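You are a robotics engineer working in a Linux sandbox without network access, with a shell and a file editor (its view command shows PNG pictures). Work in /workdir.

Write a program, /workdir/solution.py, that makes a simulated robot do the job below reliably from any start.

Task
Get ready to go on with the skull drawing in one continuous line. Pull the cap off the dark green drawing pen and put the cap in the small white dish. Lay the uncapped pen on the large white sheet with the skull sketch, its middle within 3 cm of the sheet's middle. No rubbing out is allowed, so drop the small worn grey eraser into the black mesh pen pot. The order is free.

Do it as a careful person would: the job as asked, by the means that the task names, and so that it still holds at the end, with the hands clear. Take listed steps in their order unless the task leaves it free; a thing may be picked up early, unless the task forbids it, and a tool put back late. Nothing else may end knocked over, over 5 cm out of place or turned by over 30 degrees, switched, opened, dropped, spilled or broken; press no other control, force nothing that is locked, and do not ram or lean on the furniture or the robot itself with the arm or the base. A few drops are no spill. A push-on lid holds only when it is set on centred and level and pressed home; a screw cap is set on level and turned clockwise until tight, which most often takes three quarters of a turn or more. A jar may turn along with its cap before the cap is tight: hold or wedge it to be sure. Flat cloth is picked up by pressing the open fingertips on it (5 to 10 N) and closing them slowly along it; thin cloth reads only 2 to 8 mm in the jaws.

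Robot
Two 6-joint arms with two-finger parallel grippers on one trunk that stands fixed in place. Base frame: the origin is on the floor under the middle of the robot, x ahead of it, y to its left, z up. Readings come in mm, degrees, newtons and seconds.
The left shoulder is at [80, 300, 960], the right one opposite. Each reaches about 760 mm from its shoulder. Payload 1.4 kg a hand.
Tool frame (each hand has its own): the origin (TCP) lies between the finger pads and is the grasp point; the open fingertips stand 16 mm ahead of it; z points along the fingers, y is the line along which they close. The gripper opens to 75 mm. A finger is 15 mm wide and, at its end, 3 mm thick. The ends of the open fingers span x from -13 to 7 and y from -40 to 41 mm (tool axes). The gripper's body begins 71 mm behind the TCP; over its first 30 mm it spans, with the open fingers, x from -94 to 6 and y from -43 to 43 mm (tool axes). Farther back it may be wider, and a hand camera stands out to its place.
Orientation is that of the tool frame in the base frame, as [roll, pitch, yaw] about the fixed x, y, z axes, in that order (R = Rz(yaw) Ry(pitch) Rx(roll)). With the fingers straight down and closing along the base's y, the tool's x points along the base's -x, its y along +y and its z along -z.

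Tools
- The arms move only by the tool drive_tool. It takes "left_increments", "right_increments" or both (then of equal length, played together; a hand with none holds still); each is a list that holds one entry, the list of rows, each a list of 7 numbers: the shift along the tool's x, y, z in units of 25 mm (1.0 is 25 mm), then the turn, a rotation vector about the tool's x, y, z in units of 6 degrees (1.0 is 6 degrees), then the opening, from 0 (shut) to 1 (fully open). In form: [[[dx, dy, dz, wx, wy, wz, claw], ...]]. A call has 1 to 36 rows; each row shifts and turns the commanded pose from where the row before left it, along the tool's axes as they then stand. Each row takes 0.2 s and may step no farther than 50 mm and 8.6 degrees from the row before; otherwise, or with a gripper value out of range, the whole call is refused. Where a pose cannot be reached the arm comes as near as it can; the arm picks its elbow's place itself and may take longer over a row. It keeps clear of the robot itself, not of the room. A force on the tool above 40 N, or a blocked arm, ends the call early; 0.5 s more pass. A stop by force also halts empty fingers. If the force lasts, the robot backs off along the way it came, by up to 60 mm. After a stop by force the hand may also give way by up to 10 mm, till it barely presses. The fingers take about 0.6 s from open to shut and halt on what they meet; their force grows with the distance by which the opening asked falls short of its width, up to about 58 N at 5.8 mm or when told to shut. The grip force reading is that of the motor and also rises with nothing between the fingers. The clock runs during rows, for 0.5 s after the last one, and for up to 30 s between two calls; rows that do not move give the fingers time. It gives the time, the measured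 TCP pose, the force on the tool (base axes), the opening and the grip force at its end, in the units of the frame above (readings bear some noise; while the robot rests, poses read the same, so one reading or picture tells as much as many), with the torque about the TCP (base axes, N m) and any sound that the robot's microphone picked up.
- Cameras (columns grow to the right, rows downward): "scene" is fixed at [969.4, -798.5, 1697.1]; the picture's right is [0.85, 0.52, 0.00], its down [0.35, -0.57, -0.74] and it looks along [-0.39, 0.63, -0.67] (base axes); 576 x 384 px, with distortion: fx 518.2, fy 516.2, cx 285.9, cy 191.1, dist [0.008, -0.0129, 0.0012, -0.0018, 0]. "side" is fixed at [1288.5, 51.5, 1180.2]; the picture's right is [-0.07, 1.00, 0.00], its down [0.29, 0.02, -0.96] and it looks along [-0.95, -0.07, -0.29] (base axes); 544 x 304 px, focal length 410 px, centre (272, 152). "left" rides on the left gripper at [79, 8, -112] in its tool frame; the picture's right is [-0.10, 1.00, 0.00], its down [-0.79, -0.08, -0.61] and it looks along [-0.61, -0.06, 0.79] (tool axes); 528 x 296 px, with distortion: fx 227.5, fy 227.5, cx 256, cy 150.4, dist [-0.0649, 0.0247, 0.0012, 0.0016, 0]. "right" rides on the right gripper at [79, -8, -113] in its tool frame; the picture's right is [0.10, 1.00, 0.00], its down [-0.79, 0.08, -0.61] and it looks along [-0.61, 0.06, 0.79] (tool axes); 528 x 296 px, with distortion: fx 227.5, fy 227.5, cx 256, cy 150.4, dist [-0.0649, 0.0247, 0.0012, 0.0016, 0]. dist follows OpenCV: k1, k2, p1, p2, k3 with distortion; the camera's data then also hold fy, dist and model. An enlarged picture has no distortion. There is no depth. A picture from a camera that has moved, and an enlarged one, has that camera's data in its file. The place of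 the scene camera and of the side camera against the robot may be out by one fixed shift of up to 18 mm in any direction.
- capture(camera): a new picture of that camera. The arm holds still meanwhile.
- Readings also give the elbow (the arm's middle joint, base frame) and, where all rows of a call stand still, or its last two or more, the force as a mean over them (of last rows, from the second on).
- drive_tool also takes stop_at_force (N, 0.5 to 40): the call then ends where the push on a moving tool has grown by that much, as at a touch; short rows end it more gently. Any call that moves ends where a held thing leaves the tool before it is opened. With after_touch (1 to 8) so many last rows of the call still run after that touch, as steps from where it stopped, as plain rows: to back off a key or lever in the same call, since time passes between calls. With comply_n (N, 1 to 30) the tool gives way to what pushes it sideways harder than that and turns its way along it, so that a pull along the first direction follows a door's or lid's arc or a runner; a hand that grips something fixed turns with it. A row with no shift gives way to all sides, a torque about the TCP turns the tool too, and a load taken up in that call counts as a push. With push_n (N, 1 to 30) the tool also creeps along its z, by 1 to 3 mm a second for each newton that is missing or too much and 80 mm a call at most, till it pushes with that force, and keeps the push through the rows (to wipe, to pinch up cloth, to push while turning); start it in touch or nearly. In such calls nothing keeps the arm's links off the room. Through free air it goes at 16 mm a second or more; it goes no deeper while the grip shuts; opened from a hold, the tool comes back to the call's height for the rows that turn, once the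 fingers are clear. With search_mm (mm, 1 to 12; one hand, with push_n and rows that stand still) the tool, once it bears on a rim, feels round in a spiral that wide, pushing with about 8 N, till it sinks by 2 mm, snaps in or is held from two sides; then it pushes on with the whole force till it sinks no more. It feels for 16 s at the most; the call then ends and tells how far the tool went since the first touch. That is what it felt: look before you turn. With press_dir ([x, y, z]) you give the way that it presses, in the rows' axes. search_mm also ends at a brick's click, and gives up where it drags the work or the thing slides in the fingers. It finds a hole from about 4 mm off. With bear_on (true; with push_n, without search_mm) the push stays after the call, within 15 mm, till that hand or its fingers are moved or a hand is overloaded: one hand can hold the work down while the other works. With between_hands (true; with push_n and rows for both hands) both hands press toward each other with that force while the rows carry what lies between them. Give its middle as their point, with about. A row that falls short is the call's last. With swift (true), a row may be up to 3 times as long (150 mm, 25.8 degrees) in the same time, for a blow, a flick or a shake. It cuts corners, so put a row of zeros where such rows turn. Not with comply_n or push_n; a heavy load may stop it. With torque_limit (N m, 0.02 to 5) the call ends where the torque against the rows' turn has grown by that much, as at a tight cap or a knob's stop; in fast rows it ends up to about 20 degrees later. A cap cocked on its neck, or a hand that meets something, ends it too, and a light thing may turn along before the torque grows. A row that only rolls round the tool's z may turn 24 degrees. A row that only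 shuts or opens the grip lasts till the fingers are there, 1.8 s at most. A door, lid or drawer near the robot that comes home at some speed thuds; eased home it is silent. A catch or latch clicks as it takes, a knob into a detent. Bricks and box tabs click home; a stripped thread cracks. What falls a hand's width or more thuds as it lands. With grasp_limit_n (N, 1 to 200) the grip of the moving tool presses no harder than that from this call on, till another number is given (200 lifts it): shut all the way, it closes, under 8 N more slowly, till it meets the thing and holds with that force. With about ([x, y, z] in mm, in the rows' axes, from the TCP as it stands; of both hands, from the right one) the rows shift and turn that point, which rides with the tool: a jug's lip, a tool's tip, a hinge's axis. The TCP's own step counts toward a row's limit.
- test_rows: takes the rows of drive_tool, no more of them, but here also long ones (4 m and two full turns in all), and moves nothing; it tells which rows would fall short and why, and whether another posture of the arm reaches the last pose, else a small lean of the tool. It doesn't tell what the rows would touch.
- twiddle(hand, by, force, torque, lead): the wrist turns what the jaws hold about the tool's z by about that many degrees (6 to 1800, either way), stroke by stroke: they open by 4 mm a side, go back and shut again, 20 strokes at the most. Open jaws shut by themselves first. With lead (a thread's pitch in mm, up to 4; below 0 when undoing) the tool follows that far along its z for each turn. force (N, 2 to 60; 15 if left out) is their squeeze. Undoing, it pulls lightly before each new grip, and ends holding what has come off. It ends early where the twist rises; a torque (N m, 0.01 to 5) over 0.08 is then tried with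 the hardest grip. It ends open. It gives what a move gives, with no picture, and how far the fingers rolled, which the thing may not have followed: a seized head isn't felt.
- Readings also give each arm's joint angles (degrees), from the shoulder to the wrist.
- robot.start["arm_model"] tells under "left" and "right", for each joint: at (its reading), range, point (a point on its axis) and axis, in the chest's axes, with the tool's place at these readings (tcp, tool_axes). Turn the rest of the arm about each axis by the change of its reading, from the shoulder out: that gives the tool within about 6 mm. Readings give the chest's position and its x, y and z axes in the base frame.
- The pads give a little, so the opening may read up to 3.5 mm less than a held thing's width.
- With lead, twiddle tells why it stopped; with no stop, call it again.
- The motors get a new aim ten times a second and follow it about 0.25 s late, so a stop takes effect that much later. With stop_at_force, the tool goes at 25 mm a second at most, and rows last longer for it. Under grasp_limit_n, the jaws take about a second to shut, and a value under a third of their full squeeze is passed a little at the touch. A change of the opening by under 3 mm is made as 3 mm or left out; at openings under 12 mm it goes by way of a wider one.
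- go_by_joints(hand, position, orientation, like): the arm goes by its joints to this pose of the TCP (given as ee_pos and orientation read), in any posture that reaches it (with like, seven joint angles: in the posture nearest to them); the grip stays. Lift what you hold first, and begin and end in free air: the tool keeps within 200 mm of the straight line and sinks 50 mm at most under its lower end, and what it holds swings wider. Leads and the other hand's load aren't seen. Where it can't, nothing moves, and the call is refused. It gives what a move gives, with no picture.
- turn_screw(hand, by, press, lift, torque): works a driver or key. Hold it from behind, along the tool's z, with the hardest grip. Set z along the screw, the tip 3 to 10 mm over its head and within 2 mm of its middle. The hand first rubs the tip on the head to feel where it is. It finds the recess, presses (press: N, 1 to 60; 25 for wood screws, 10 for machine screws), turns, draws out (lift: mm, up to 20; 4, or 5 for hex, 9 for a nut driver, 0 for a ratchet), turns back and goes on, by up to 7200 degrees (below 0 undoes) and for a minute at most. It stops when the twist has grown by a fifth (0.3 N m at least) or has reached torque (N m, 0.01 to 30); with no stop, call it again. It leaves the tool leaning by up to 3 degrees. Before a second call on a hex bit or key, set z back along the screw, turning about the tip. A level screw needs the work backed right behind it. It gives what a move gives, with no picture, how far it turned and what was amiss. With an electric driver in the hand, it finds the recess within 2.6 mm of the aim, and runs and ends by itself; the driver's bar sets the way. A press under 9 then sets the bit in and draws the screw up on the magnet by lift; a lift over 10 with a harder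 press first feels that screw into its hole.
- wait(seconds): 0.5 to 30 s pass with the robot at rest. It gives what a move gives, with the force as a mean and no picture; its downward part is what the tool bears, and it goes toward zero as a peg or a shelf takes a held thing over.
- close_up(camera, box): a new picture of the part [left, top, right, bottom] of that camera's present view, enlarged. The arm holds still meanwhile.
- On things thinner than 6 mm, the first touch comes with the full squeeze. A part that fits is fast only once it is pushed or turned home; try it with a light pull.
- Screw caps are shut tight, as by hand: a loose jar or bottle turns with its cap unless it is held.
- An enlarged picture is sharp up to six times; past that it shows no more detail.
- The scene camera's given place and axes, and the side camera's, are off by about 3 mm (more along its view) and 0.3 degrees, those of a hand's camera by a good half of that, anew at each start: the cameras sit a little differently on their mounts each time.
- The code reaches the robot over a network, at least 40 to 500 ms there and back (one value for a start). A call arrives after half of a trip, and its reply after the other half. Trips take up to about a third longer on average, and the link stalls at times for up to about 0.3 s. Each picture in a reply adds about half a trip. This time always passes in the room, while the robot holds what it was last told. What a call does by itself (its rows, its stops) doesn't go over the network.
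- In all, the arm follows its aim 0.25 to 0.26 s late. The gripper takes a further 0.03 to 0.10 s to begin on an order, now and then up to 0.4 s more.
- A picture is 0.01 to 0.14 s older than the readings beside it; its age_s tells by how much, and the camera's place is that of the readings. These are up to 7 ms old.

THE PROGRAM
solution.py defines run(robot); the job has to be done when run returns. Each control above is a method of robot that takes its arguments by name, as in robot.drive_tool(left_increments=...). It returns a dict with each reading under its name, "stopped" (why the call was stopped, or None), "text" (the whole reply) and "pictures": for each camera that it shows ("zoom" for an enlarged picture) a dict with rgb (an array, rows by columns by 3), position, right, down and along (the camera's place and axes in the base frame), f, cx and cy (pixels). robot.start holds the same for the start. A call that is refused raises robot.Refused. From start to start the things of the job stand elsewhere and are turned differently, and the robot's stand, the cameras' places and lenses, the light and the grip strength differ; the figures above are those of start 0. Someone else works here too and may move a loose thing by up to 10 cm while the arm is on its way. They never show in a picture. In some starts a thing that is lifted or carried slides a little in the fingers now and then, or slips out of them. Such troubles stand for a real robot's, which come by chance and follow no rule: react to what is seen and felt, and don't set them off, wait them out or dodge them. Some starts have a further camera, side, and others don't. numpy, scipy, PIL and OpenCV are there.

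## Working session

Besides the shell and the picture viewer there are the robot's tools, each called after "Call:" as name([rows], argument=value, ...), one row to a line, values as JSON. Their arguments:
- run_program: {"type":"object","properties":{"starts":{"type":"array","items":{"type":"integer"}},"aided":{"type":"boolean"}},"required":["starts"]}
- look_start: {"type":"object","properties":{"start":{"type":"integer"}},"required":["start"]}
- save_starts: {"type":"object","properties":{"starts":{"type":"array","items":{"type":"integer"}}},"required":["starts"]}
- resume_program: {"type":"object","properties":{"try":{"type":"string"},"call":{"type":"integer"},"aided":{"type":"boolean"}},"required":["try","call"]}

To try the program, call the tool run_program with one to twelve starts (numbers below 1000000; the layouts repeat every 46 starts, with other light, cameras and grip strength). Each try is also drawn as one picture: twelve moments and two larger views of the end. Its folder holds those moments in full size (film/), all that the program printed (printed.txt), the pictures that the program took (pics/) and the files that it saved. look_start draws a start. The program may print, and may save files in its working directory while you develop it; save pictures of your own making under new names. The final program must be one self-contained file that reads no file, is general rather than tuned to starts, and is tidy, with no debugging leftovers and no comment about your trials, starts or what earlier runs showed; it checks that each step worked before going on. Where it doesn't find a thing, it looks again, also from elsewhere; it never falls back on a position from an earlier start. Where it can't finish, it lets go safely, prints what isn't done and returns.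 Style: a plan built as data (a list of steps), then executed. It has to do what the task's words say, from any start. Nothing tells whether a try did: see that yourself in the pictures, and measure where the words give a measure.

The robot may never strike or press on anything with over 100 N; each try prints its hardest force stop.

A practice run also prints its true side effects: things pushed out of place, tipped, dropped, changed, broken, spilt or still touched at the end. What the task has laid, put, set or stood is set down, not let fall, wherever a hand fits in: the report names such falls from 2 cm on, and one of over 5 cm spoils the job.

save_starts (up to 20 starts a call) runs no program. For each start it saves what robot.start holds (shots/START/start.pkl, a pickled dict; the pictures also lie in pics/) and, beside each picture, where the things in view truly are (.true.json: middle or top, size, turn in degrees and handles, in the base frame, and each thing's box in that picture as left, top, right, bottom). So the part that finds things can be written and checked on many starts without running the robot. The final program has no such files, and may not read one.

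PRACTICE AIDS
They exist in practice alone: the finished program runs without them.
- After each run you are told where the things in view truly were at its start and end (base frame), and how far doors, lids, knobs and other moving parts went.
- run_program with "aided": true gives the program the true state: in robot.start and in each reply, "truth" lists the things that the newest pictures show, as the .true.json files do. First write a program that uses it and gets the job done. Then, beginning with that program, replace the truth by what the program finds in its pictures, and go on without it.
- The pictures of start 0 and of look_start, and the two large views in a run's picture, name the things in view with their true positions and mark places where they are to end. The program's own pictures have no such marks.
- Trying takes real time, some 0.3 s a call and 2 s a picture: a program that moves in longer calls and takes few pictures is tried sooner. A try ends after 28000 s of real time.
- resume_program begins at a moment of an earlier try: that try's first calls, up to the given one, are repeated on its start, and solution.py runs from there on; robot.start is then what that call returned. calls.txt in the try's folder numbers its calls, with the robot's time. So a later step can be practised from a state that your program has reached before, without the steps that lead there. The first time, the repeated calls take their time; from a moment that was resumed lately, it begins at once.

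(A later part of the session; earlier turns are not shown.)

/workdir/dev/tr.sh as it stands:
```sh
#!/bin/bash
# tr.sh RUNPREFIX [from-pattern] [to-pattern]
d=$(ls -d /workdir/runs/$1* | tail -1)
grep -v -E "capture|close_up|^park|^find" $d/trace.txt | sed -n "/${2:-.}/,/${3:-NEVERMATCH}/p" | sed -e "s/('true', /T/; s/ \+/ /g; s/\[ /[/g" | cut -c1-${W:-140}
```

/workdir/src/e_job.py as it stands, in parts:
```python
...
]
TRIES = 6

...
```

```bash
cd /workdir && W=170 dev/tr.sh 041_start482 | grep -v -E "^ (see|cal)" | sed -n 95,290p
```

```text
 109 171.0 r n16 [455.8 -76.1 890.6] lean 42.0 roll -0.5 lag [-0.3 0.7 -4.3] F [3.2, -0.1, 2.0] w 37.7 0.0 
 112 176.0 r n9 [477.1 -26.4 803.8] lean 42.0 roll 0.5 lag [3.5 2.2 -2.4] F [-3.3, -1.7, 2.0] w 37.7 0.0 
 114 178.7 r n2 [481.7 -25.5 781.5] lean 41.7 roll 0.1 lag [2.3 1.8 -2.9] F [-3.2, -2.1, 1.8] w 37.7 0.0 
 116 181.2 r n1 [482. -24.9 779.7] lean 42.4 roll -0.4 lag [-1.3 -0.2 -2.2] F [2.8, 0.2, -0.3] w 37.7 0.0 
 117 182.3 r n1 [478.1 -27.2 776.5] lean 41.8 roll 0.0 lag [-0.9 0.2 1. ] F [2.6, 1.2, -0.9] w 37.7 0.1 
 118 183.7 r n2 [480.6 -25.9 772.4] lean 42.6 roll -0.5 lag [-3.1 -0.7 -6.9] F [0.9, -0.4, 1.2] w 37.7 0.1 
 119 184.9 r n1 [480.5 -26.4 766.1] lean 42.4 roll -0.4 lag [-3.1 -0.3 -5.7] F [-1.1, -0.2, 2.6] w 37.7 0.0 
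 120 186.0 r n1 [480.2 -25.6 764.7] lean 42.5 roll -0.4 lag [-2.8 -1.1 -9.3] F [-1.0, -1.3, 5.7] w 37.7 0.5 
 121 188.4 r n1 [480.6 -24.5 764.6] lean 43.2 roll -0.4 lag [-3.3 -2.3 -9.1] F [-2.5, -1.3, 4.0] w 15.0 41.2 {'grasp_limit_n': 50} 
 122 190.9 r n4 [478.3 -27.7 800.8] lean 42.5 roll -0.1 lag [2.4 3.3 8.2] F [0.3, 0.1, 0.1] w 0.0 40.7 stopped in row 4 (right hand): the held thing left the tool; the co
!! call 122 pull the cap off the pen it slipped out of the fingers
let_go
 123 192.6 r n4 [478.5 -28.1 800.7] lean 42.4 roll 0.0 lag [-0.2 0.4 -0. ] F [-1.5, 0.0, 0.1] w 11.9 0.1 
 124 193.9 r n2 [475.1 -30.5 805.4] lean 41.5 roll 0.7 lag [3.5 2.4 9.4] F [-0.4, 0.1, -2.3] w 11.9 0.1 
 125 198.5 r n18 [299.4 -478. 944.5] lean 1.0 roll 0.3 lag [0.5 -1.9 5.3] F [0.4, -0.4, -3.1] w 11.9 0.1 
== check pull the cap off the pen False
== STEP pull the cap off the pen
take right capped pen
 128 201.4 r n1 [299.7 -479. 945.3] lean 0.8 roll 0.4 lag [0.2 -0.9 4.6] F [1.4, -1.4, -1.2] w 37.7 0.1 
 129 206.0 r n18 [532.6 -110.1 889.4] lean 41.8 roll 0.2 lag [2.3 1.9 -3.2] F [-5.4, -1.5, -0.6] w 37.7 0.0 
 132 210.7 r n9 [547.9 -51.9 807.2] lean 42.5 roll -0.0 lag [2.5 1.7 -4.7] F [-8.1, -2.8, 0.7] w 37.7 0.0 
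 134 213.4 r n3 [551.1 -52.5 783. ] lean 42.0 roll -0.2 lag [0.3 1.1 -6.5] F [-2.3, -1.6, 2.6] w 37.7 0.0 
 136 215.9 r n1 [548.5 -53.8 777. ] lean 42.0 roll -0.1 lag [-1.6 0.5 -3.1] F [4.1, 1.4, -1.2] w 37.7 0.2 
 137 217.2 r n2 [548. -53.6 769.8] lean 42.2 roll -0.5 lag [-3.1 -0.3 -8.5] F [2.0, -0.2, 2.1] w 37.7 0.1 
 138 218.3 r n1 [548.2 -53.8 764.7] lean 42.2 roll -0.5 lag [-3.3 -0.1 -8.5] F [0.7, 0.1, 1.6] w 37.7 0.1 
 139 219.5 r n1 [548.1 -53.6 764.5] lean 42.2 roll -0.5 lag [-3.3 -0.2 -13.3] F [-1.5, -0.8, 4.6] w 38.1 0.4 
 140 221.2 r n1 [547.2 -52.2 764.3] lean 42.6 roll -0.1 lag [-2.4 -1.6 -13.1] F [-4.5, -2.3, 2.8] w 15.0 41.0 {'grasp_limit_n': 50} 
 141 223.0 r n4 [544.6 -54.3 800.2] lean 42.1 roll 0.8 lag [2.7 2.2 8.7] F [-0.2, -0.1, -3.4] w 16.0 0.1 
set_aside right left
 142 224.8 r n4 [541.8 -51.3 799.4] lean 42.0 roll 0.8 lag [-41.8 57.7 7.3] F [-0.6, -0.7, 0.1] w 0.0 0.1 stopped in row 1 (right hand): the held thing left the tool; the
!! call 142 set_aside it slipped out of the fingers
let_go
 143 226.6 r n4 [541.8 -51.4 799.4] lean 42.0 roll 0.8 lag [-0. 0.1 -0. ] F [0.2, -0.1, 0.3] w 12.2 0.0 
 144 228.0 r n2 [537.2 -53.2 802.2] lean 41.2 roll 2.0 lag [4.6 1.8 12.6] F [-0.6, -0.6, -2.7] w 12.2 0.0 
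 145 232.5 r n18 [304.1 -481.1 949.1] lean 0.2 roll 0.1 lag [-4.1 1.1 1. ] F [2.5, -1.7, -0.8] w 12.2 0.1 
== check pull the cap off the pen False
== STEP pull the cap off the pen
take right capped pen
 148 235.4 r n1 [303.2 -480.9 949. ] lean 0.2 roll 0.2 lag [-3.2 0.9 1.1] F [1.8, -0.9, 0.2] w 38.4 0.1 
 149 240.3 r n18 [526.8 -111.4 890.2] lean 41.7 roll 0.1 lag [0.8 0.9 -4. ] F [5.0, -0.1, 1.4] w 38.4 0.2 
 152 245.1 r n9 [539.5 -57. 806.3] lean 42.4 roll 0.2 lag [1.5 1.8 -4.2] F [-3.5, -1.3, 1.3] w 38.4 0.1 
 154 247.8 r n2 [544.2 -53.8 784.8] lean 42.4 roll -0.6 lag [-1.9 -0.2 -7.6] F [-5.8, -2.2, -0.5] w 38.4 0.0 
 156 250.3 r n1 [537.2 -56.5 776.9] lean 41.9 roll 0.2 lag [-1. -0.9 -4.2] F [5.5, 1.2, -1.2] w 38.4 0.1 
 157 251.7 r n2 [539.1 -57.2 767.7] lean 41.9 roll 0.0 lag [-2. -0.9 -7.7] F [-5.5, -2.0, 2.5] w 38.4 0.1 
 158 252.8 r n1 [539.3 -56.9 764.6] lean 42.0 roll 0.0 lag [-2.3 -1.2 -9.5] F [0.5, -0.5, 2.1] w 38.4 0.1 
 159 254.0 r n1 [539.3 -56.9 764.3] lean 42.0 roll 0.0 lag [-2.3 -1.2 -14.2] F [-3.3, -0.7, 4.0] w 38.4 0.0 
 160 256.4 r n1 [540.1 -55.8 764.2] lean 42.3 roll -0.2 lag [-3.1 -2.3 -14.1] F [0.7, -0.5, 3.1] w 15.0 41.6 {'grasp_limit_n': 50} 
 161 258.1 r n4 [537.3 -57.6 801. ] lean 41.8 roll 0.5 lag [2.9 1.8 7.9] F [1.9, 0.5, -2.3] w 15.0 41.5 
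set_aside right left
 162 259.9 r n3 [500.7 -14.4 806. ] lean 41.5 roll -0.1 lag [-0.6 2. 0.2] F [-8.4, -2.8, -0.4] w 15.0 41.7 
 164 262.7 r n3 [502.8 -10.8 788.5] lean 42.4 roll -0.6 lag [-3.3 0.5 -7.9] F [0.1, 0.4, 1.6] w 15.0 41.3 
 165 263.8 r n1 [499.5 -13. 779.3] lean 42.2 roll -0.0 lag [-3. 1.2 -6.8] F [0.4, -0.1, 1.4] w 15.0 41.6 
 166 265.2 r n2 [499.4 -11.5 764.7] lean 42.1 roll 0.2 lag [-2.5 0.3 -7.2] F [-0.1, -0.3, 2.7] w 15.0 41.7 
 167 266.4 r n1 [500.2 -11. 764.2] lean 42.2 roll 0.1 lag [-3.4 -0.1 -11.8] F [-2.8, -1.4, 3.2] w 15.0 41.9 
take left capped pen
 168 267.7 l n1 [304.9 479.8 948. ] lean 0.5 roll -0.5 lag [-2.1 0.5 2.4] F [0.0, 0.3, 1.5] w 38.1 0.0 
 169 272.6 l n19 [495.4 109.4 858.8] lean 36.8 roll -0.1 lag [4.9 0.8 -1.8] F [-8.5, 3.2, 0.3] w 38.1 0.1 
 172 276.6 l n5 [504. 83.5 813.4] lean 37.8 roll 1.4 lag [-1. 3.3 -9. ] F [-1.0, 0.5, 2.4] w 38.1 0.1 
 174 279.5 l n3 [497.9 83.5 781. ] lean 37.4 roll -0.2 lag [-1.3 4.3 -8.2] F [0.3, 0.2, 2.1] w 38.1 0.0 
 176 282.1 l n1 [495.3 85.6 778. ] lean 36.9 roll -0.5 lag [-1. 4.5 -5.5] F [1.0, 0.0, 1.5] w 38.1 0.0 
 177 283.4 l n2 [496.5 85.5 767.3] lean 37.0 roll 0.3 lag [-1.8 4.8 -8. ] F [3.4, -0.5, 1.2] w 38.1 0.1 
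 178 284.6 l n1 [496.5 85.8 764.4] lean 37.0 roll 0.3 lag [-1.9 4.5 -10.1] F [0.0, 0.6, 3.6] w 38.1 0.1 
 179 285.7 l n1 [496.5 85.9 764. ] lean 37.0 roll 0.3 lag [-1.9 4.4 -14.5] F [0.0, 1.1, 5.9] w 38.1 0.1 
 180 287.9 l n1 [496.8 85.4 763.9] lean 37.2 roll 0.2 lag [-2.2 4.9 -14.4] F [-2.8, 1.6, 4.8] w 10.2 43.3 {'grasp_limit_n': 50} 
pull_apart right left
 181 289.9 l n5 [493.2 84.6 795.7] lean 37.3 roll -0.5 lag [3.7 0.6 8. ] F [7.6, -2.0, -2.6] w 10.2 43.5 
 181 289.9 r n5 [495.4 -11.8 795. ] lean 42.0 roll 1.3 lag [3.3 2.1 9.5] F [-1.6, -1.6, -3.7] w 15.0 42.0 
 182 291.4 l n3 [494.8 87. 804.6] lean 37.8 roll 0.7 lag [2.3 9.3 2.2] F [4.3, -3.2, -0.7] w 10.2 43.2 
 182 291.4 r n3 [496.2 -14.1 804.2] lean 42.8 roll -0.4 lag [2.4 -6.5 5. ] F [8.9, 5.7, -3.0] w 15.0 42.0 
 183 293.0 l n3 [493.7 87.7 807. ] lean 39.4 roll 0.3 lag [3.3 19.5 -0.1] F [2.5, -5.3, -1.3] w 10.2 42.8 
 183 293.0 r n3 [494.6 -15.9 807.8] lean 44.2 roll 0.3 lag [3.9 -15.7 2.9] F [0.1, 4.6, -1.2] w 15.0 41.8 
 184 294.5 l n3 [493.8 88.9 810. ] lean 39.3 roll 0.5 lag [2.4 29.4 -2.8] F [1.7, -6.2, -1.6] w 10.2 42.2 
 184 294.5 r n3 [495.2 -17.5 810.9] lean 44.4 roll -0.0 lag [3.2 -25.1 0.1] F [3.0, 7.7, -2.8] w 15.0 42.0 
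 185 296.1 l n3 [494.1 89.8 814.7] lean 39.2 roll 0.7 lag [1.3 39.7 -7.2] F [1.4, -8.7, -1.1] w 10.5 44.8 
 185 296.1 r n3 [495.9 -18.6 815. ] lean 44.5 roll -0.6 lag [1.8 -35.1 -3.7] F [3.8, 9.6, -1.9] w 15.0 42.5 
 186 297.8 l n3 [494.6 90.2 819.2] lean 39.3 roll 0.9 lag [0.1 50.4 -11.5] F [-1.2, -8.4, -0.5] w 10.5 46.5 
 186 297.8 r n3 [495.6 -20.6 820.3] lean 44.2 roll -0.3 lag [1. -44.2 -8.4] F [-5.7, 8.6, -2.9] w 15.0 42.4 
 187 299.3 l n3 [494.5 90.9 822.2] lean 39.2 roll 0.8 lag [-1.3 61. -14.2] F [-0.5, -11.1, -1.2] w 10.5 45.3 
 187 299.3 r n3 [496.1 -21.8 822.7] lean 44.1 roll -0.3 lag [-0.3 -54. -11. ] F [-0.9, 11.7, -2.6] w 15.0 42.5 
 188 301.4 l n3 [490.4 159.7 808. ] lean 27.4 roll -2.0 lag [-0.2 3.5 0.4] F [1.0, 0.4, -0.2] w 10.5 45.2 stopped in row 3 (right hand): the held thing left the tool; the
 188 301.4 r n3 [496.7 -88.1 805.5] lean 34.5 roll 2.9 lag [-1.8 0.8 5.1] F [-0.6, 1.2, -0.2] w 0.0 0.1 stopped in row 3 (right hand): the held thing left the tool; the c
!! call 188 pull_apart it slipped out of the fingers
let_go
 189 303.9 r n4 [496.9 -88.4 805.6] lean 34.5 roll 3.0 lag [-0.2 0.3 -0.1] F [0.4, -0.3, 0.3] w 12.6 0.1 
 190 308.6 r n19 [303.1 -481.3 947.5] lean 0.6 roll 0.5 lag [-3.1 1.2 2.6] F [6.0, -4.4, 1.8] w 12.6 0.0 
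set_aside left
 191 310.2 l n2 [497.7 128.2 808.6] lean 36.4 roll -0.5 lag [2.2 -2.9 -1.8] F [-2.2, 0.7, 1.0] w 10.5 45.1 
 193 313.2 l n3 [504.5 123.6 784.6] lean 37.4 roll 0.8 lag [-2.6 -1. -5.7] F [-1.3, 0.5, 2.0] w 10.5 44.5 
 194 314.4 l n1 [499.9 124.5 779.1] lean 37.3 roll 0.4 lag [-2.4 -0.1 -4.1] F [0.2, 0.4, 1.2] w 10.5 45.4 
 195 315.6 l n2 [498.8 125.5 765.7] lean 37.1 roll -0.3 lag [-1.3 -0.3 -5. ] F [-1.2, 1.1, 1.4] w 10.5 45.3 
 196 316.8 l n1 [500.6 123.4 764.4] lean 37.2 roll 0.2 lag [-3.1 1.8 -8.7] F [-0.1, 0.4, 2.2] w 10.5 45.5 
 197 318.0 l n1 [500.7 123.5 765. ] lean 37.3 roll 0.2 lag [-3.1 1.6 -2.7] F [1.8, 1.1, -0.2] w 10.5 45.4 
 198 319.8 l n4 [498.5 124.5 764.5] lean 37.2 roll -0.4 lag [-0.9 0.6 -2.2] F [-1.6, 0.7, 0.7] w 22.8 0.1 
 199 321.8 l n5 [497.7 125.8 808.1] lean 37.1 roll -0.9 lag [0.7 -1.4 6.8] F [7.1, -0.9, -1.9] w 22.8 0.1 
 200 326.8 l n20 [304.4 480.5 946.9] lean 0.4 roll -0.4 lag [-4.4 -0.4 2.8] F [6.5, 3.5, 0.7] w 22.8 0.1 
== check pull the cap off the pen False
== STEP pull the cap off the pen
take right capped pen
 205 331.4 r n1 [302.2 -480.9 947.4] lean 0.3 roll 0.3 lag [-2.2 0.9 2.6] F [3.0, -1.3, 0.7] w 37.7 0.0 
 206 336.4 r n20 [501.7 -30.5 888.7] lean 41.8 roll 0.1 lag [2.5 1.6 -2.5] F [-3.5, -1.2, -0.8] w 37.7 0.0 
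 209 341.4 r n9 [504.2 29.9 807.4] lean 42.4 roll -0.2 lag [-0.1 1. -4.1] F [-8.0, -3.9, 0.7] w 37.7 0.1 
 211 344.2 r n3 [505.5 31.1 785.8] lean 42.4 roll -0.4 lag [-3.5 -1.2 -8.5] F [0.8, 0.0, 1.2] w 37.7 0.0 
 213 346.7 r n1 [493.5 23.8 766.3] lean 41.2 roll 1.2 lag [2. 2.1 5.4] F [6.8, 2.0, -0.9] w 37.7 0.0 
 214 347.9 r n1 [499. 26.4 768. ] lean 41.8 roll -0.1 lag [2.1 2.9 3.8] F [-3.3, -1.6, -0.5] w 37.7 0.1 
 215 349.0 r n1 [499.9 27.8 769.4] lean 42.2 roll -0.3 lag [1.4 2.4 -1.2] F [-4.9, -2.6, 1.1] w 37.7 0.1 
 216 350.3 r n1 [501.5 29. 768.1] lean 42.4 roll -0.7 lag [-0.2 1.1 -4.8] F [-4.3, -1.8, 1.8] w 37.7 0.0 
 217 352.2 r n1 [504.1 30.6 769.2] lean 42.8 roll -1.2 lag [-2.8 -0.5 -5.8] F [-3.3, -3.1, 0.7] w 11.6 48.0 {'grasp_limit_n': 50} 
 218 353.9 r n4 [502.2 29.6 800.1] lean 42.6 roll -0.8 lag [1.9 1.1 8.9] F [0.2, -0.2, -2.3] w 11.6 48.2 
set_aside right left
 219 355.8 r n3 [520.1 -11.6 798.6] lean 41.5 roll 0.1 lag [-0. -0.7 7.7] F [1.9, 1.3, -1.2] w 11.6 47.4 
 221 358.5 r n2 [522. -11.4 794.3] lean 42.3 roll -0.9 lag [-1.7 -1.4 -6.3] F [3.4, 2.6, 1.4] w 11.6 48.0 
 222 360.2 r n3 [520.4 -12.5 768.5] lean 42.4 roll -0.1 lag [-2.5 -1.4 -10.4] F [-2.6, -0.1, 2.2] w 11.6 47.7 
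 223 361.3 r n1 [520.3 -12.2 768.4] lean 42.4 roll -0.1 lag [-2.4 -1.7 -15.3] F [-4.1, -2.3, 4.2] w 11.6 47.4 
take left capped pen
 224 362.6 l n1 [302.6 480.5 947.6] lean 0.4 roll -0.4 lag [-2.6 -0.1 2.4] F [3.7, 1.9, 0.6] w 37.7 0.0 
 225 367.4 l n19 [518.6 112.1 860. ] lean 36.7 roll 0.1 lag [1.5 -1.7 -3.2] F [-9.0, 2.5, 0.0] w 37.7 0.0 
 228 371.8 l n6 [522.2 79.4 809.2] lean 37.3 roll 0.5 lag [-1.1 -0.6 -6. ] F [-7.1, 2.7, 0.7] w 37.7 0.2 
 230 374.7 l n3 [521.9 77.5 784.2] lean 37.4 roll 0.8 lag [-3.4 0.8 -8.5] F [3.2, -0.6, 2.0] w 37.7 0.0 
 232 377.1 l n1 [518.6 79. 780.2] lean 37.2 roll -0.0 lag [-4.7 1.5 -7.9] F [-3.3, 1.1, 0.9] w 37.7 0.0 
 233 378.4 l n2 [515.4 79.7 765.4] lean 37.2 roll -0.4 lag [-2.8 1.5 -8.5] F [1.6, 0.1, 1.5] w 37.7 0.1 
 234 379.5 l n1 [515. 79.7 764.1] lean 37.1 roll -0.5 lag [-2.4 1.4 -12. ] F [-0.4, 1.0, 4.1] w 37.7 0.1 
 235 381.4 l n1 [519.6 79.5 764.1] lean 37.1 roll 0.6 lag [-7. 1.8 -12.2] F [-6.0, 2.9, 2.6] w 10.5 40.8 {'grasp_limit_n': 50} 
pull_apart right left
 236 383.3 l n5 [517.4 79.7 795.9] lean 37.0 roll -0.1 lag [2.2 -0.4 8.1] F [3.3, -0.3, -1.9] w 10.5 40.8 
 236 383.3 r n5 [517.2 -10.7 798.9] lean 43.0 roll 1.1 lag [2.7 0.1 9.5] F [-0.4, 0.1, -2.1] w 11.6 48.3 
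 237 384.9 l n3 [518.8 81.6 804.8] lean 37.9 roll 1.3 lag [0.8 8.8 2.3] F [7.3, -3.6, -1.6] w 10.5 40.7 
 237 384.9 r n3 [517. -13.8 808.2] lean 43.5 roll -0.3 lag [2.9 -7.8 4.6] F [4.3, 3.0, -1.3] w 11.6 47.3 
 238 386.4 l n3 [517.2 83. 806.3] lean 38.8 roll 0.8 lag [1.5 18.3 0.8] F [4.1, -5.6, -2.4] w 10.5 40.1 
 238 386.4 r n3 [515.2 -14.5 811.8] lean 44.6 roll -0.1 lag [5.2 -17.9 2.2] F [7.9, 6.8, -2.5] w 11.6 47.6 
 239 388.1 l n3 [518.5 85.2 810.7] lean 38.9 roll 1.5 lag [-1.1 27.1 -3.4] F [3.4, -8.2, -0.3] w 10.5 40.9 
 239 388.1 r n3 [516.7 -15.2 816.5] lean 45.0 roll -0.6 lag [4.1 -28.3 -3.3] F [10.6, 9.0, -2.2] w 11.9 48.4 
 240 389.8 l n3 [516.7 86.3 812.7] lean 38.9 roll 1.1 lag [-0.6 37. -5.1] F [0.5, -8.5, -1.8] w 10.5 40.7 
 240 389.8 r n3 [515.8 -16. 818.7] lean 45.1 roll -0.5 lag [4.9 -38.7 -6.5] F [5.1, 9.9, -1.3] w 11.9 48.5 
 241 391.4 l n3 [517. 87.2 815.7] lean 38.9 roll 1.1 lag [-2.2 47.3 -6.7] F [2.0, -9.8, -2.8] w 10.5 40.6 
 241 391.4 r n3 [515.2 -16.7 821. ] lean 45.0 roll -0.3 lag [4.7 -49.2 -8.7] F [0.9, 10.6, -1.4] w 11.9 48.7 
 242 393.0 l n3 [517.5 88. 820.7] lean 39.0 roll 1.2 lag [-4.5 57.5 -11. ] F [6.7, -14.2, -1.3] w 10.5 41.2 
 242 393.0 r n3 [515.3 -17.8 825.7] lean 44.8 roll -0.4 lag [4.1 -59.4 -13.1] F [0.0, 12.1, -2.2] w 11.9 48.4 
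 243 394.5 l n3 [517.9 88.6 824.1] lean 39.0 roll 1.5 lag [-7.2 68. -13.9] F [5.9, -15.1, -1.1] w 10.5 40.8 
 243 394.5 r n3 [516.1 -18.4 829. ] lean 44.8 roll -0.8 lag [2.6 -70.1 -16.2] F [-0.7, 15.1, -2.5] w 11.9 49.2 
 244 396.1 l n3 [517.2 89. 826.8] lean 39.2 roll 1.4 lag [-8.8 78.6 -16. ] F [4.5, -17.5, -2.4] w 10.5 41.2 
 244 396.1 r n3 [515.7 -19.5 831.9] lean 44.4 roll -0.4 lag [1.9 -80.1 -19. ] F [-5.1, 14.0, -1.6] w 11.9 48.8 
 245 397.8 l n3 [517. 90.1 830.3] lean 39.1 roll 1.2 lag [-11. 88.5 -18.5] F [7.0, -19.9, -1.5] w 10.5 40.8 
 245 397.8 r n3 [515.7 -19.7 835.4] lean 44.7 roll -0.6 lag [0.5 -90.9 -22.6] F [8.6, 20.8, -1.2] w 11.9 49.2 
 246 399.3 l n3 [508.6 192.5 812.2] lean 23.8 roll -3.3 lag [-7.3 -2.7 1.3] F [2.9, 1.8, -1.2] w 10.5 39.3 
 246 399.3 r n3 [521.4 -126.3 809.6] lean 29.9 roll 3.1 lag [-5.7 3.7 1.8] F [-2.6, -3.5, -0.1] w 11.6 47.8 
 247 401.8 l n8 [521.3 148.9 812.3] lean 37.0 roll 1.1 lag [-1.2 0.6 -5.1] F [3.0, -0.9, 1.2] w 10.5 39.4 
 247 401.8 r n8 [520.2 -33.9 814.6] lean 42.7 roll -0.1 lag [-0.5 3.3 -3.2] F [-5.3, -1.4, 0.9] w 11.6 47.9 
== check pull the cap off the pen True
== check lay the pen on the middle of the sheet False
== STEP lay the pen on the middle of the sheet
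set_aside left left
 248 403.8 l n3 [519. 106.8 810.5] lean 37.5 roll 0.2 lag [1.1 -1.3 -3.7] F [-7.5, 1.8, 0.7] w 10.5 39.8 
 250 406.6 l n3 [524. 104.3 784.8] lean 37.2 roll 0.5 lag [-3.2 0.1 -7.8] F [0.6, -0.2, 1.4] w 10.5 39.4 
 251 407.9 l n1 [518.5 105.5 778. ] lean 37.0 roll -0.3 lag [-1.8 0.1 -5.1] F [-6.5, 2.6, 0.4] w 10.5 39.8 
 252 409.2 l n2 [521.7 105.1 767.1] lean 36.9 roll 0.3 lag [-3.5 0.6 -7.5] F [0.9, 0.7, 1.6] w 10.5 39.1 
 253 410.3 l n1 [521.5 105.1 763.6] lean 36.9 roll 0.3 lag [-3.4 0.6 -8.9] F [0.4, 1.1, 3.4] w 10.5 39.6 
 254 411.5 l n1 [521.6 105.3 763.3] lean 36.9 roll 0.3 lag [-3.6 0.4 -13.4] F [-1.3, 1.7, 4.9] w 10.5 39.1 
 255 412.6 l n1 [522. 105.7 764.4] lean 36.9 roll 0.3 lag [-3.6 -0.1 -3.5] F [-0.7, -0.7, -1.5] w 10.5 39.3 
 256 415.0 l n4 [518.8 105.5 764.2] lean 36.8 roll -0.3 lag [-0.4 0. -3.2] F [2.4, -0.8, 1.3] w 22.8 0.1 
 257 417.0 l n5 [515.9 107. 806. ] lean 36.6 roll -1.3 lag [2.8 -1.6 9. ] F [1.1, -0.4, -1.4] w 22.8 0.0 
 258 421.7 l n19 [304.6 480.9 948.2] lean 0.3 roll -0.3 lag [-4.7 -0.8 1.5] F [5.0, 3.3, 0.8] w 22.8 0.1 
fetch pen
!! call 258 fetch a hand with a load is in the way
let_go
== check put the cap in the dish False
== STEP put the cap in the dish
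deliver right dish
 259 427.5 r n23 [347.8 217.6 826.2] lean 42.7 roll -0.3 lag [0. -1. -8.9] F [0.8, 0.9, 2.4] w 11.6 47.7 
 262 431.0 r n2 [349.7 214.2 801.1] lean 41.8 roll -0.1 lag [-0.4 -1.8 -6.8] F [-2.8, -5.7, 0.5] w 11.6 47.5 
 265 434.0 r n1 [349.5 215. 792.9] lean 41.6 roll -0.1 lag [0.3 -2.4 -8.5] F [-2.5, -4.6, 1.9] w 11.6 47.5 
 266 435.3 r n2 [350.3 215.9 778.5] lean 42.6 roll -0.5 lag [-0. -4.4 -11.4] F [-0.4, 0.7, 1.8] w 11.6 47.0 
 268 437.2 r n1 [350.5 215.5 778.7] lean 42.5 roll -0.5 lag [-0.2 -3.9 -2.2] F [-1.5, -0.7, 0.4] w 11.6 47.4 
 269 439.2 r n4 [349.6 213.8 778.3] lean 42.2 roll 0.1 lag [0.7 -2.2 -1.9] F [0.1, 0.5, 1.0] w 23.5 0.0 
 270 441.2 r n5 [347.3 211.6 820.1] lean 41.3 roll 0.8 lag [2.2 2.2 12. ] F [3.7, 4.8, -2.6] w 23.5 0.0 
 271 448.2 r n30 [302.8 -479.8 946.2] lean 0.5 roll 0.4 lag [-2.9 -0.2 3.8] F [3.1, -1.8, -0.2] w 23.5 0.1 
== check put the cap in the dish True
== check take the hands clear True
== check find the things on the desk True
== check drop the eraser into the pot True
== check pull the cap off the pen True
== check lay the pen on the middle of the sheet False
== STEP lay the pen on the middle of the sheet
fetch pen
take left pen
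 280 455.6 l n1 [304.4 480.3 948.4] lean 0.2 roll -0.2 lag [-2.4 -0.5 1.5] F [1.8, -0.1, -0.1] w 37.7 0.1 
 281 460.4 l n19 [513. 151.8 889.9] lean 43.4 roll -0.0 lag [1.7 -3. -3.7] F [2.0, -0.4, 0.5] w 37.7 0.1 
 284 465.4 l n9 [519.9 94.4 807.9] lean 44.8 roll 0.4 lag [-1.8 -0.7 -5.8] F [-0.9, 1.2, 1.3] w 37.7 0.0 
 286 468.3 l n3 [518.3 91.6 783.2] lean 44.4 roll 0.1 lag [-3.1 0.2 -7.9] F [-0.4, 1.1, 2.1] w 37.7 0.1 
 288 470.9 l n1 [515. 89.7 780.3] lean 44.2 roll -0.1 lag [-3.9 0.8 -8.1] F [0.4, 0.5, 1.6] w 37.7 0.1 
 289 472.2 l n2 [512.8 90.6 763.8] lean 43.9 roll 0.1 lag [-2.6 0.5 -7.8] F [-2.9, 1.3, 2.0] w 37.7 0.1 
 290 473.4 l n1 [512.9 90.5 763.6] lean 43.9 roll 0.1 lag [-2.7 0.6 -12.4] F [-4.7, 2.9, 3.2] w 37.7 0.2 
 291 477.5 l n1 [514.7 89.7 763.7] lean 44.2 roll 0.6 lag [-4.4 1.4 -12.6] F [2.9, 0.9, 3.8] w 10.5 32.6 {'grasp_limit_n': 40} 
 292 479.3 l n4 [511.6 91.5 801.1] lean 43.9 roll -0.4 lag [3.1 -1.8 7.9] F [5.6, -0.9, -3.3] w 10.5 32.5 
deliver left sheet
 293 484.2 l n18 [712.1 207.6 802.6] lean 44.5 roll 0.1 lag [-1.3 2.9 -5.6] F [-9.6, 1.8, 1.3] w 10.5 32.7 
 295 486.7 l n2 [709.4 210.4 781.6] lean 43.8 roll -0.2 lag [-0.2 3. -6.1] F [-15.8, 2.1, 2.3] w 10.5 32.7 
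```

```bash
cd /workdir && sed -i 's/^TRIES = 6$/TRIES = 9/' src/e_job.py && cat src/a_geometry.py src/c_arms.py
```

```text
"""Uncap the drawing pen, lay it on the sketch, put its cap in the dish, drop the eraser in the pot.

The scene camera finds the things and maps the grain of the desk. Each picture from a hand is
matched to that map, which tells where the hand truly is. Grasps and routes are chosen with a
model of the arms. PLAN, at the end of the file, lists the steps and the check that goes with each.

Lengths are in mm, angles in degrees, places in the robot's base frame.
"""

import collections
import contextlib
import copy
import itertools
from dataclasses import dataclass
from typing import Callable

import cv2
import numpy as np
from scipy.spatial import cKDTree
from scipy.spatial.transform import Rotation

DESK = 750.0
REGION = np.array([[110.0, -560.0], [960.0, 620.0]])
UP = np.array([0.0, 0.0, 1.0])


class Trouble(Exception):
    """Something did not go as planned, and the step has to be taken up afresh."""


# ---------------------------------------------------------------------------- geometry

def ramp(value, zero, one):
    return np.clip((value - zero) / (one - zero), 0.0, 1.0)


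def wrap(angle):
    return (np.asarray(angle) + 180.0) % 360.0 - 180.0


def length(vector):
    return np.linalg.norm(vector, axis=-1)


def direction(yaw):
    angle = np.radians(yaw)
    return np.stack([np.cos(angle), np.sin(angle), np.zeros_like(angle)], -1)


def turn(axis, angle):
    """Matrices that turn by the given angle or angles about one unit axis."""
    cross = np.cross(np.eye(3), axis)
    angle = np.radians(angle)[..., None, None]
    return np.eye(3) + np.sin(angle) * cross + (1 - np.cos(angle)) * (cross @ cross)


def turned(matrix, vector):
    return np.einsum("...ij,...j->...i", matrix, vector)


def inverse(matrix):
    return np.swapaxes(matrix, -1, -2)


def angle_about(axis, start, end):
    sine = np.cross(start, end) @ axis
    cosine = np.sum(start * end, -1) - (start @ axis) * (end @ axis)
    return np.degrees(np.arctan2(sine, cosine))


def rotation_vector(matrix):
    return np.degrees(Rotation.from_matrix(matrix).as_rotvec())


def tool_axes(heading, lean):
    """Fingers tipped from straight down toward the heading; the jaws close level, across it."""
    return turn(UP, heading) @ turn([0.0, 1.0, 0.0], 180.0 - np.asarray(lean))


def combinations(*choices):
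    return np.array(list(itertools.product(*choices)), float).T


def ring(radius, count=16):
    return radius * direction(np.arange(count) * 360.0 / count)


def disc(radius):
    return np.vstack([ring(r, round(4 * r)) for r in np.arange(1.0, radius, 1.5)])


def block(low, high, spacing=20.0):
    """Points on the faces of a box."""
    ticks = [np.linspace(a, b, int(abs(b - a) / spacing) + 2) for a, b in zip(low, high)]
    points = combinations(*ticks).T
    return points[np.any((points == low) | (points == high), axis=1)]


def sausage(start, end, radius):
    """Points round a link."""
    ball = combinations(*[(-1, 0, 1)] * 3).T
    ball = ball[length(ball) > 1.2]
    ball = radius * ball / length(ball)[:, None]
    return np.vstack([ball + at for at in np.linspace(start, end, int(length(end - start) / 50) + 2)])


def placed(points, spot, height=DESK):
    """Points of a thing's own frame, with the thing at spot = (x, y, yaw)."""
    return points @ turn(UP, spot[2]).T + [spot[0], spot[1], height]


# ---------------------------------------------------------------------------- the things

@dataclass
class Shape:
    parts: list           # convex point sets that make up the outline, standing on z = 0
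    colour: str           # the View's map in which it stands out
    middle: float         # height of its middle
    margin: float         # width of the band round it that must be of another colour
    wall: tuple = None    # a segment and its thickness, swept round the thing's axis
    lying: bool = False   # its axis is its own x, which runs from the nib to the cap
    seen: float = 0.6     # how much of it must be in sight where it is not expected
    match: tuple = (0.5, 0.5)     # how well a sighting must match where it is expected, and elsewhere

    @property
    def points(self):
        return np.vstack(self.parts)

    def gap(self, points, spot):
        """Distance from each point to the thing's surface."""
        x, y, z = np.moveaxis((points - [spot[0], spot[1], DESK]) @ turn(UP, spot[2]), -1, 0)
        a, b = (x, np.hypot(y, z - self.middle)) if self.lying else (np.hypot(x, y), z)
        (a0, b0), (a1, b1), thickness = self.wall
        da, db = a1 - a0, b1 - b0
        share = np.clip(((a - a0) * da + (b - b0) * db) / (da * da + db * db), 0, 1)
        return np.hypot(a - a0 - share * da, b - b0 - share * db) - thickness


def upright(*profile):
    return np.vstack([ring(radius) + height * UP for height, radius in profile])


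def lying(*profile):
    return np.vstack([ring(radius, 10)[:, [2, 0, 1]] + [x, 0, 6.3] for x, radius in profile])


def rim(radius, height):
    inner, outer = ring(radius - 2.5), ring(radius + 1.5)
    return [np.array([edge[i - k] + z * UP for edge in (inner, outer) for k in (0, 1)
                      for z in (height - 4, height)]) for i in range(len(inner))]


POT_RADIUS, POT_HEIGHT = 38.5, 98.0
SHEET_SIZE = np.array([416.0, 297.0])
ERASER_FACE = np.array([[-8.3, 8.9], [10.3, 8.9], [14.2, 5.0], [13.8, 0.0], [3.0, -10.5], [-8.3, -10.5]])
NIB = lying((-65, 0.8), (-58, 2.3), (-45, 4.3), (-32, 5.0))
BARREL = lying((-31, 5.8), (37, 5.8))
SHAPES = {
    "capped pen": Shape([NIB, BARREL, lying((37, 6.6), (80.5, 6.4))],
                        "green", 6.3, 5, ((-62, 0), (75, 0), 6.5), True),
    "pen": Shape([NIB, BARREL, lying((37, 5.0), (64.5, 5.0))], "green", 6.0, 5, ((-62, 0), (60, 0), 6), True),
    "cap": Shape([lying((-22, 6.6), (22, 6.4))], "green", 6.5, 5, ((-16, 0), (16, 0), 7), True),
    "eraser": Shape([upright((6, 12.0), (8.5, 12.0))], "bright", 4.3, 7,
                    ((0, 4), (10, 4), 5), match=(0.5, 0.65), seen=0.85),
    "dish": Shape([upright((0, 24), (12, 36), (26, 44.5), (29, 44.5))], "pale", 15, 13,
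                  ((23, 2), (43, 27), 2.5), match=(0.6, 0.6), seen=0.85),
    "pot": Shape([upright((0, 39.5), (6, 39.5))] + rim(POT_RADIUS, POT_HEIGHT), "dark", 49, 7,
                 ((POT_RADIUS + 2, 0), (POT_RADIUS + 2, POT_HEIGHT - 4), 4), match=(0.45, 0.55), seen=0.85),
    "sheet": Shape([block([*-SHEET_SIZE / 2, 1], [*SHEET_SIZE / 2, 2], 500)], "pale", 1, 22,
                   match=(0.75, 0.75), seen=0.4),
}




# ---------------------------------------------------------------------------- a model of the arms

FULL_OPENING = 75.0
NIP = np.array([0.0, 0.0, 11.0])
TIPS = np.array([[-6.5, 0.0, 16.0], [6.5, 0.0, 16.0]])
FINGER = {"depth": (-71, -55, -34, -16, 0, 16), "back": (-94, -94, -58, -40, -23, -6.5),
          "thickness": (29, 29, 19, 12, 7, 3)}
BODY = [block((-94, -43, -101), (6.5, 43, -71)), block((-94, -30, -200), (-15, 30, -101))]
CAMERA = block((69, -18, -123), (90, 18, -101))
CROSSBAR = np.array([[-150.0, -435.0, 795.0], [165.0, 435.0, 880.0]])


def fingers(opening):
    """Both fingers, cut into convex slices, in the tool's frame."""
    cuts = []
    for depth in np.linspace(-71, 16, 11):
        back, thickness = (np.interp(depth, FINGER["depth"], FINGER[key]) for key in ("back", "thickness"))
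        cuts.append(combinations(np.linspace(back, 6.5, 5), (opening / 2, opening / 2 + thickness), [depth]).T)
    return [np.vstack(pair) * [1, side, 1] for pair in zip(cuts, cuts[1:]) for side in (1, -1)]


def carried(points, position, axes):
    """Points of the tool's frame, with the tool at one or many poses."""
    return position[..., None, :] + points @ inverse(axes)


def holding_pose(way, floor):
    """The tool's pose at a thing, with the fingertips at the height floor.

    A way is the thing's spot (x, y, yaw) and a grip: the hand's heading against the thing's yaw,
    its lean, and the place along the thing where the jaws close. Many ways stand in columns.
    """
    x, y, yaw, facing, lean, along = way
    axes = tool_axes(yaw + facing, lean)
    position = np.stack([x, y, 0 * x], -1) + np.asarray(along)[..., None] * direction(yaw) - axes @ NIP
    position[..., 2] = floor - (axes[..., 2, :] @ TIPS.T).min(-1)
    return position, axes


class Linkage:
    """One arm's six joints: a swing, three parallel hinges, a tilt and a roll."""

    def __init__(self, model, chest):
        used = np.flatnonzero(length(np.array(model["axis"])) > 0.5)
        self.rest, self.limits, axes = (np.array(model[key], float)[used] for key in ("at", "range", "axis"))
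        self.axes = axes / length(axes)[:, None]
        self.points = np.array(model["point"])[used] + chest
        self.tcp = np.array(model["tcp"]) + chest
        self.tool = Rotation.from_matrix(np.array(model["tool_axes"]).T).as_matrix()
        self.wrist = self.points[4] + self.axes[4] * ((self.points[5] - self.points[4]) @ self.axes[4])
        self.upper, self.fore = np.diff(self.points[1:4], axis=0)
        self.bend = angle_about(self.axes[1], self.upper, self.fore)
        self.limits[2, 0] = self.rest[2] - self.bend + 18.0

    def chain(self, joints):
        """Where each joint and the tool are, and the tool's axes."""
        matrix, places = np.eye(3), [self.points[0]]
        links = np.diff([*self.points, self.tcp], axis=0)
        for axis, link, angle in zip(self.axes, links, np.moveaxis(joints - self.rest, -1, 0)):
            matrix = matrix @ turn(axis, angle)
            places.append(places[-1] + matrix @ link)
        return places, matrix @ self.tool

    def pose(self, joints):
        places, axes = self.chain(joints)
        return places[-1], axes

    def joints(self, position, axes):
        """The angles for one or many poses; the elbow comes out straight where the arm is too short."""
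        swing_axis, hinge, _, _, tilt_axis, roll_axis = self.axes
        base, shoulder, _, knuckle = self.points[:4]
        whole = axes @ self.tool.T
        wrist = position + whole @ (self.wrist - self.tcp)
        swing = angle_about(swing_axis, self.wrist - base, wrist - base)
        back = turn(swing_axis, -swing)
        whole, wrist = back @ whole, turned(back, wrist - base) + base
        pointing = whole @ roll_axis
        tilt = np.degrees(np.arcsin(np.clip(pointing @ hinge, -1, 1)) - np.arcsin(roll_axis @ hinge))
        tilt = tilt * np.sign(np.cross(tilt_axis, roll_axis) @ hinge)
        pitch = angle_about(hinge, turn(tilt_axis, tilt) @ roll_axis, pointing)
        left_over = inverse(turn(hinge, pitch) @ turn(tilt_axis, tilt)) @ whole
        roll = angle_about(roll_axis, tilt_axis, left_over @ tilt_axis)
        reach = wrist + turn(hinge, pitch) @ (knuckle - self.wrist) - shoulder
        upper, fore = length(self.upper), length(self.fore)
        cosine = np.clip((length(reach) ** 2 - upper ** 2 - fore ** 2) / (2 * upper * fore), -1, 1)
        bend = np.degrees(np.arccos(cosine)) - self.bend
        lift = angle_about(hinge, self.upper + turn(hinge, bend) @ self.fore, reach)
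        return self.rest + np.stack([swing, lift, bend, pitch - lift - bend, tilt, roll], -1)

    def within_limits(self, position, axes):
        return np.clip(self.joints(position, axes), self.limits[:, 0] + 4, self.limits[:, 1] - 4)

    def strain(self, joints):
        """A cost that grows as joints near their ends, and is infinite at them."""
        room = np.minimum(joints - self.limits[:, 0], self.limits[:, 1] - joints)
        return np.where(room.min(-1) > 6, np.sum(ramp(room, 36, 6) ** 2, -1) * 4, np.inf)

    def between(self, start, end, stride):
        """Postures from start (left out) to end, one for each row of a call."""
        position, axes = self.pose(np.linspace(start, end, 21))
        pace = max(length(np.diff(position, axis=0)).max() / stride,
                   length(rotation_vector(inverse(axes[:-1]) @ axes[1:])).max() / 6.5)
        return np.linspace(start, end, int(20 * pace) + 2)[1:]


# ---------------------------------------------------------------------------- where the hands truly are

class Calibration:
    """A Kalman filter for the scene camera's shift (3 numbers) and each arm's joint errors (6).

    The map of the grain stays as the scene camera drew it; to_map and from_map allow for the shift.
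    """

    def __init__(self, eye):
        self.eye = np.array(eye, float)
        self.state = np.zeros(15)
        self.spread = np.diag([9.0] * 3 + [1.8] * 12) ** 2
        self.postures = {}
        self.grain = self.bare = None

    def draw_map(self, views):
        total = weight = 1e-6
        for view in views:
            grain, mask = view.moved(self.eye, view.axes).grain(*REGION)
            share = np.float32(view.focal[0] / 500) ** 3
            total, weight = total + share * grain, weight + share * mask
        self.grain, self.bare = total / weight, weight > 0.01

    def scale(self, state):
        return 1 + state[2] / (self.eye[2] - DESK)

    def from_map(self, xy, state):
        return self.eye[:2] + state[:2] + (xy - self.eye[:2]) * self.scale(state)

    def to_map(self, xy, state):
        return self.eye[:2] + (xy - self.eye[:2] - state[:2]) / self.scale(state)

    @staticmethod
    def corrected(view, hand, joints, state):
        """A hand's view, moved from where the joint readings put it to where the state puts it."""
        (read, read_axes), (true, true_axes) = map(hand.linkage.pose, (joints, joints + state[hand.slot]))
        change = true_axes @ read_axes.T
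        return view.moved(true + change @ (view.position - read), change @ view.axes)

    def matches(self, view, state, half, search):
        """Rays to patches of grain in a view, and where the map has the same patches."""
        view = view.moved(np.r_[self.to_map(view.position[:2], state),
                                DESK + (view.position[2] - DESK) / self.scale(state)], view.axes)
        ahead = view.position[:2] + 200 * view.axes[:2, 2]
        low, high = np.clip(np.round([ahead - 320, ahead + 320]), *REGION)
        grain, mask = view.grain(low, high)
        wide = half + search
        known = np.pad(self.grain, wide)
        points, found = [], []
        for y, x in itertools.product(*(range(half, size - half, half) for size in grain.shape)):
            patch = np.s_[y - half:y + half, x - half:x + half]
            left, top = np.int32(low - REGION[0]) + (x, y)
            if mask[patch].mean() < 0.8 or not self.bare[top, left]:
                continue
            score = cv2.matchTemplate(known[top:top + 2 * wide, left:left + 2 * wide], grain[patch], cv2.TM_CCORR)
            _, best, _, (i, j) = cv2.minMaxLoc(score)
            if 0 < i < 2 * search and 0 < j < 2 * search:
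                before, after = score[[j, j - 1], [i - 1, i]], score[[j, j + 1], [i + 1, i]]
                points.append(np.r_[low + (x, y), DESK])
                fraction = (after - before) / (4 * best - 2 * (before + after) + 1e-6)
                found.append(low + (x + i, y + j) - search + fraction)
        points = np.reshape(points, (-1, 3))
        return view.rays(view.pixels(points)[0]), np.reshape(found, (-1, 2)), np.maximum(view.footprint(points) / 2, 1)

    def update(self, view, hand, joints):
        """Learn from a hand's picture taken at these joint readings; False where its grain isn't known."""
        spread = self.spread.copy()
        travel = np.abs(joints - self.postures.get(hand.name, joints)).max()
        spread[hand.slot, hand.slot] += np.eye(6) * np.interp(travel, (0, 40), (0.1, 0.4)) ** 2
        prior, state = np.linalg.inv(spread), self.state
        chance = np.random.default_rng(0)
        for half, search, tolerance in ((20, 45, 4.0), (20, 15, 3.0), (14, 6, 2.0)):
            rays, found, blur = self.matches(self.corrected(view, hand, joints, state), state, half, search)
            if len(rays) < 8:
                return False

            def misses(at):
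                seen = self.corrected(view, hand, joints, at).hit(rays)[:, :2]
                return (seen - self.from_map(found, at)) / blur[:, None]

            def solve(chosen, noise):
                rows = slopes[chosen].reshape(-1, 15) / noise
                weight = prior + rows.T @ rows
                pull = prior @ (self.state - state) - rows.T @ miss[chosen].ravel() / noise
                return np.linalg.solve(weight, pull), weight

            def merit(step):
                change = state + step - self.state
                return np.sum(length(miss + slopes @ step) < tolerance) - 0.1 * change @ prior @ change

            miss = misses(state)
            slopes = np.stack([(misses(state + 0.01 * unit) - miss) / 0.01 for unit in np.eye(15)], -1)
            step = max((solve(chance.choice(len(rays), 3, replace=False), 1.0)[0] for _ in range(300)), key=merit)
            for _ in range(2):
                agree = length(miss + slopes @ step) < tolerance
                step, weight = solve(agree, max(1.0, 0.2 * np.sqrt(agree.sum())))
            state = state + step
        if agree.sum() < max(12, 0.4 * len(rays)):
            return False
        self.state, self.spread, self.postures[hand.name] = state, np.linalg.inv(weight), joints
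        return True
```

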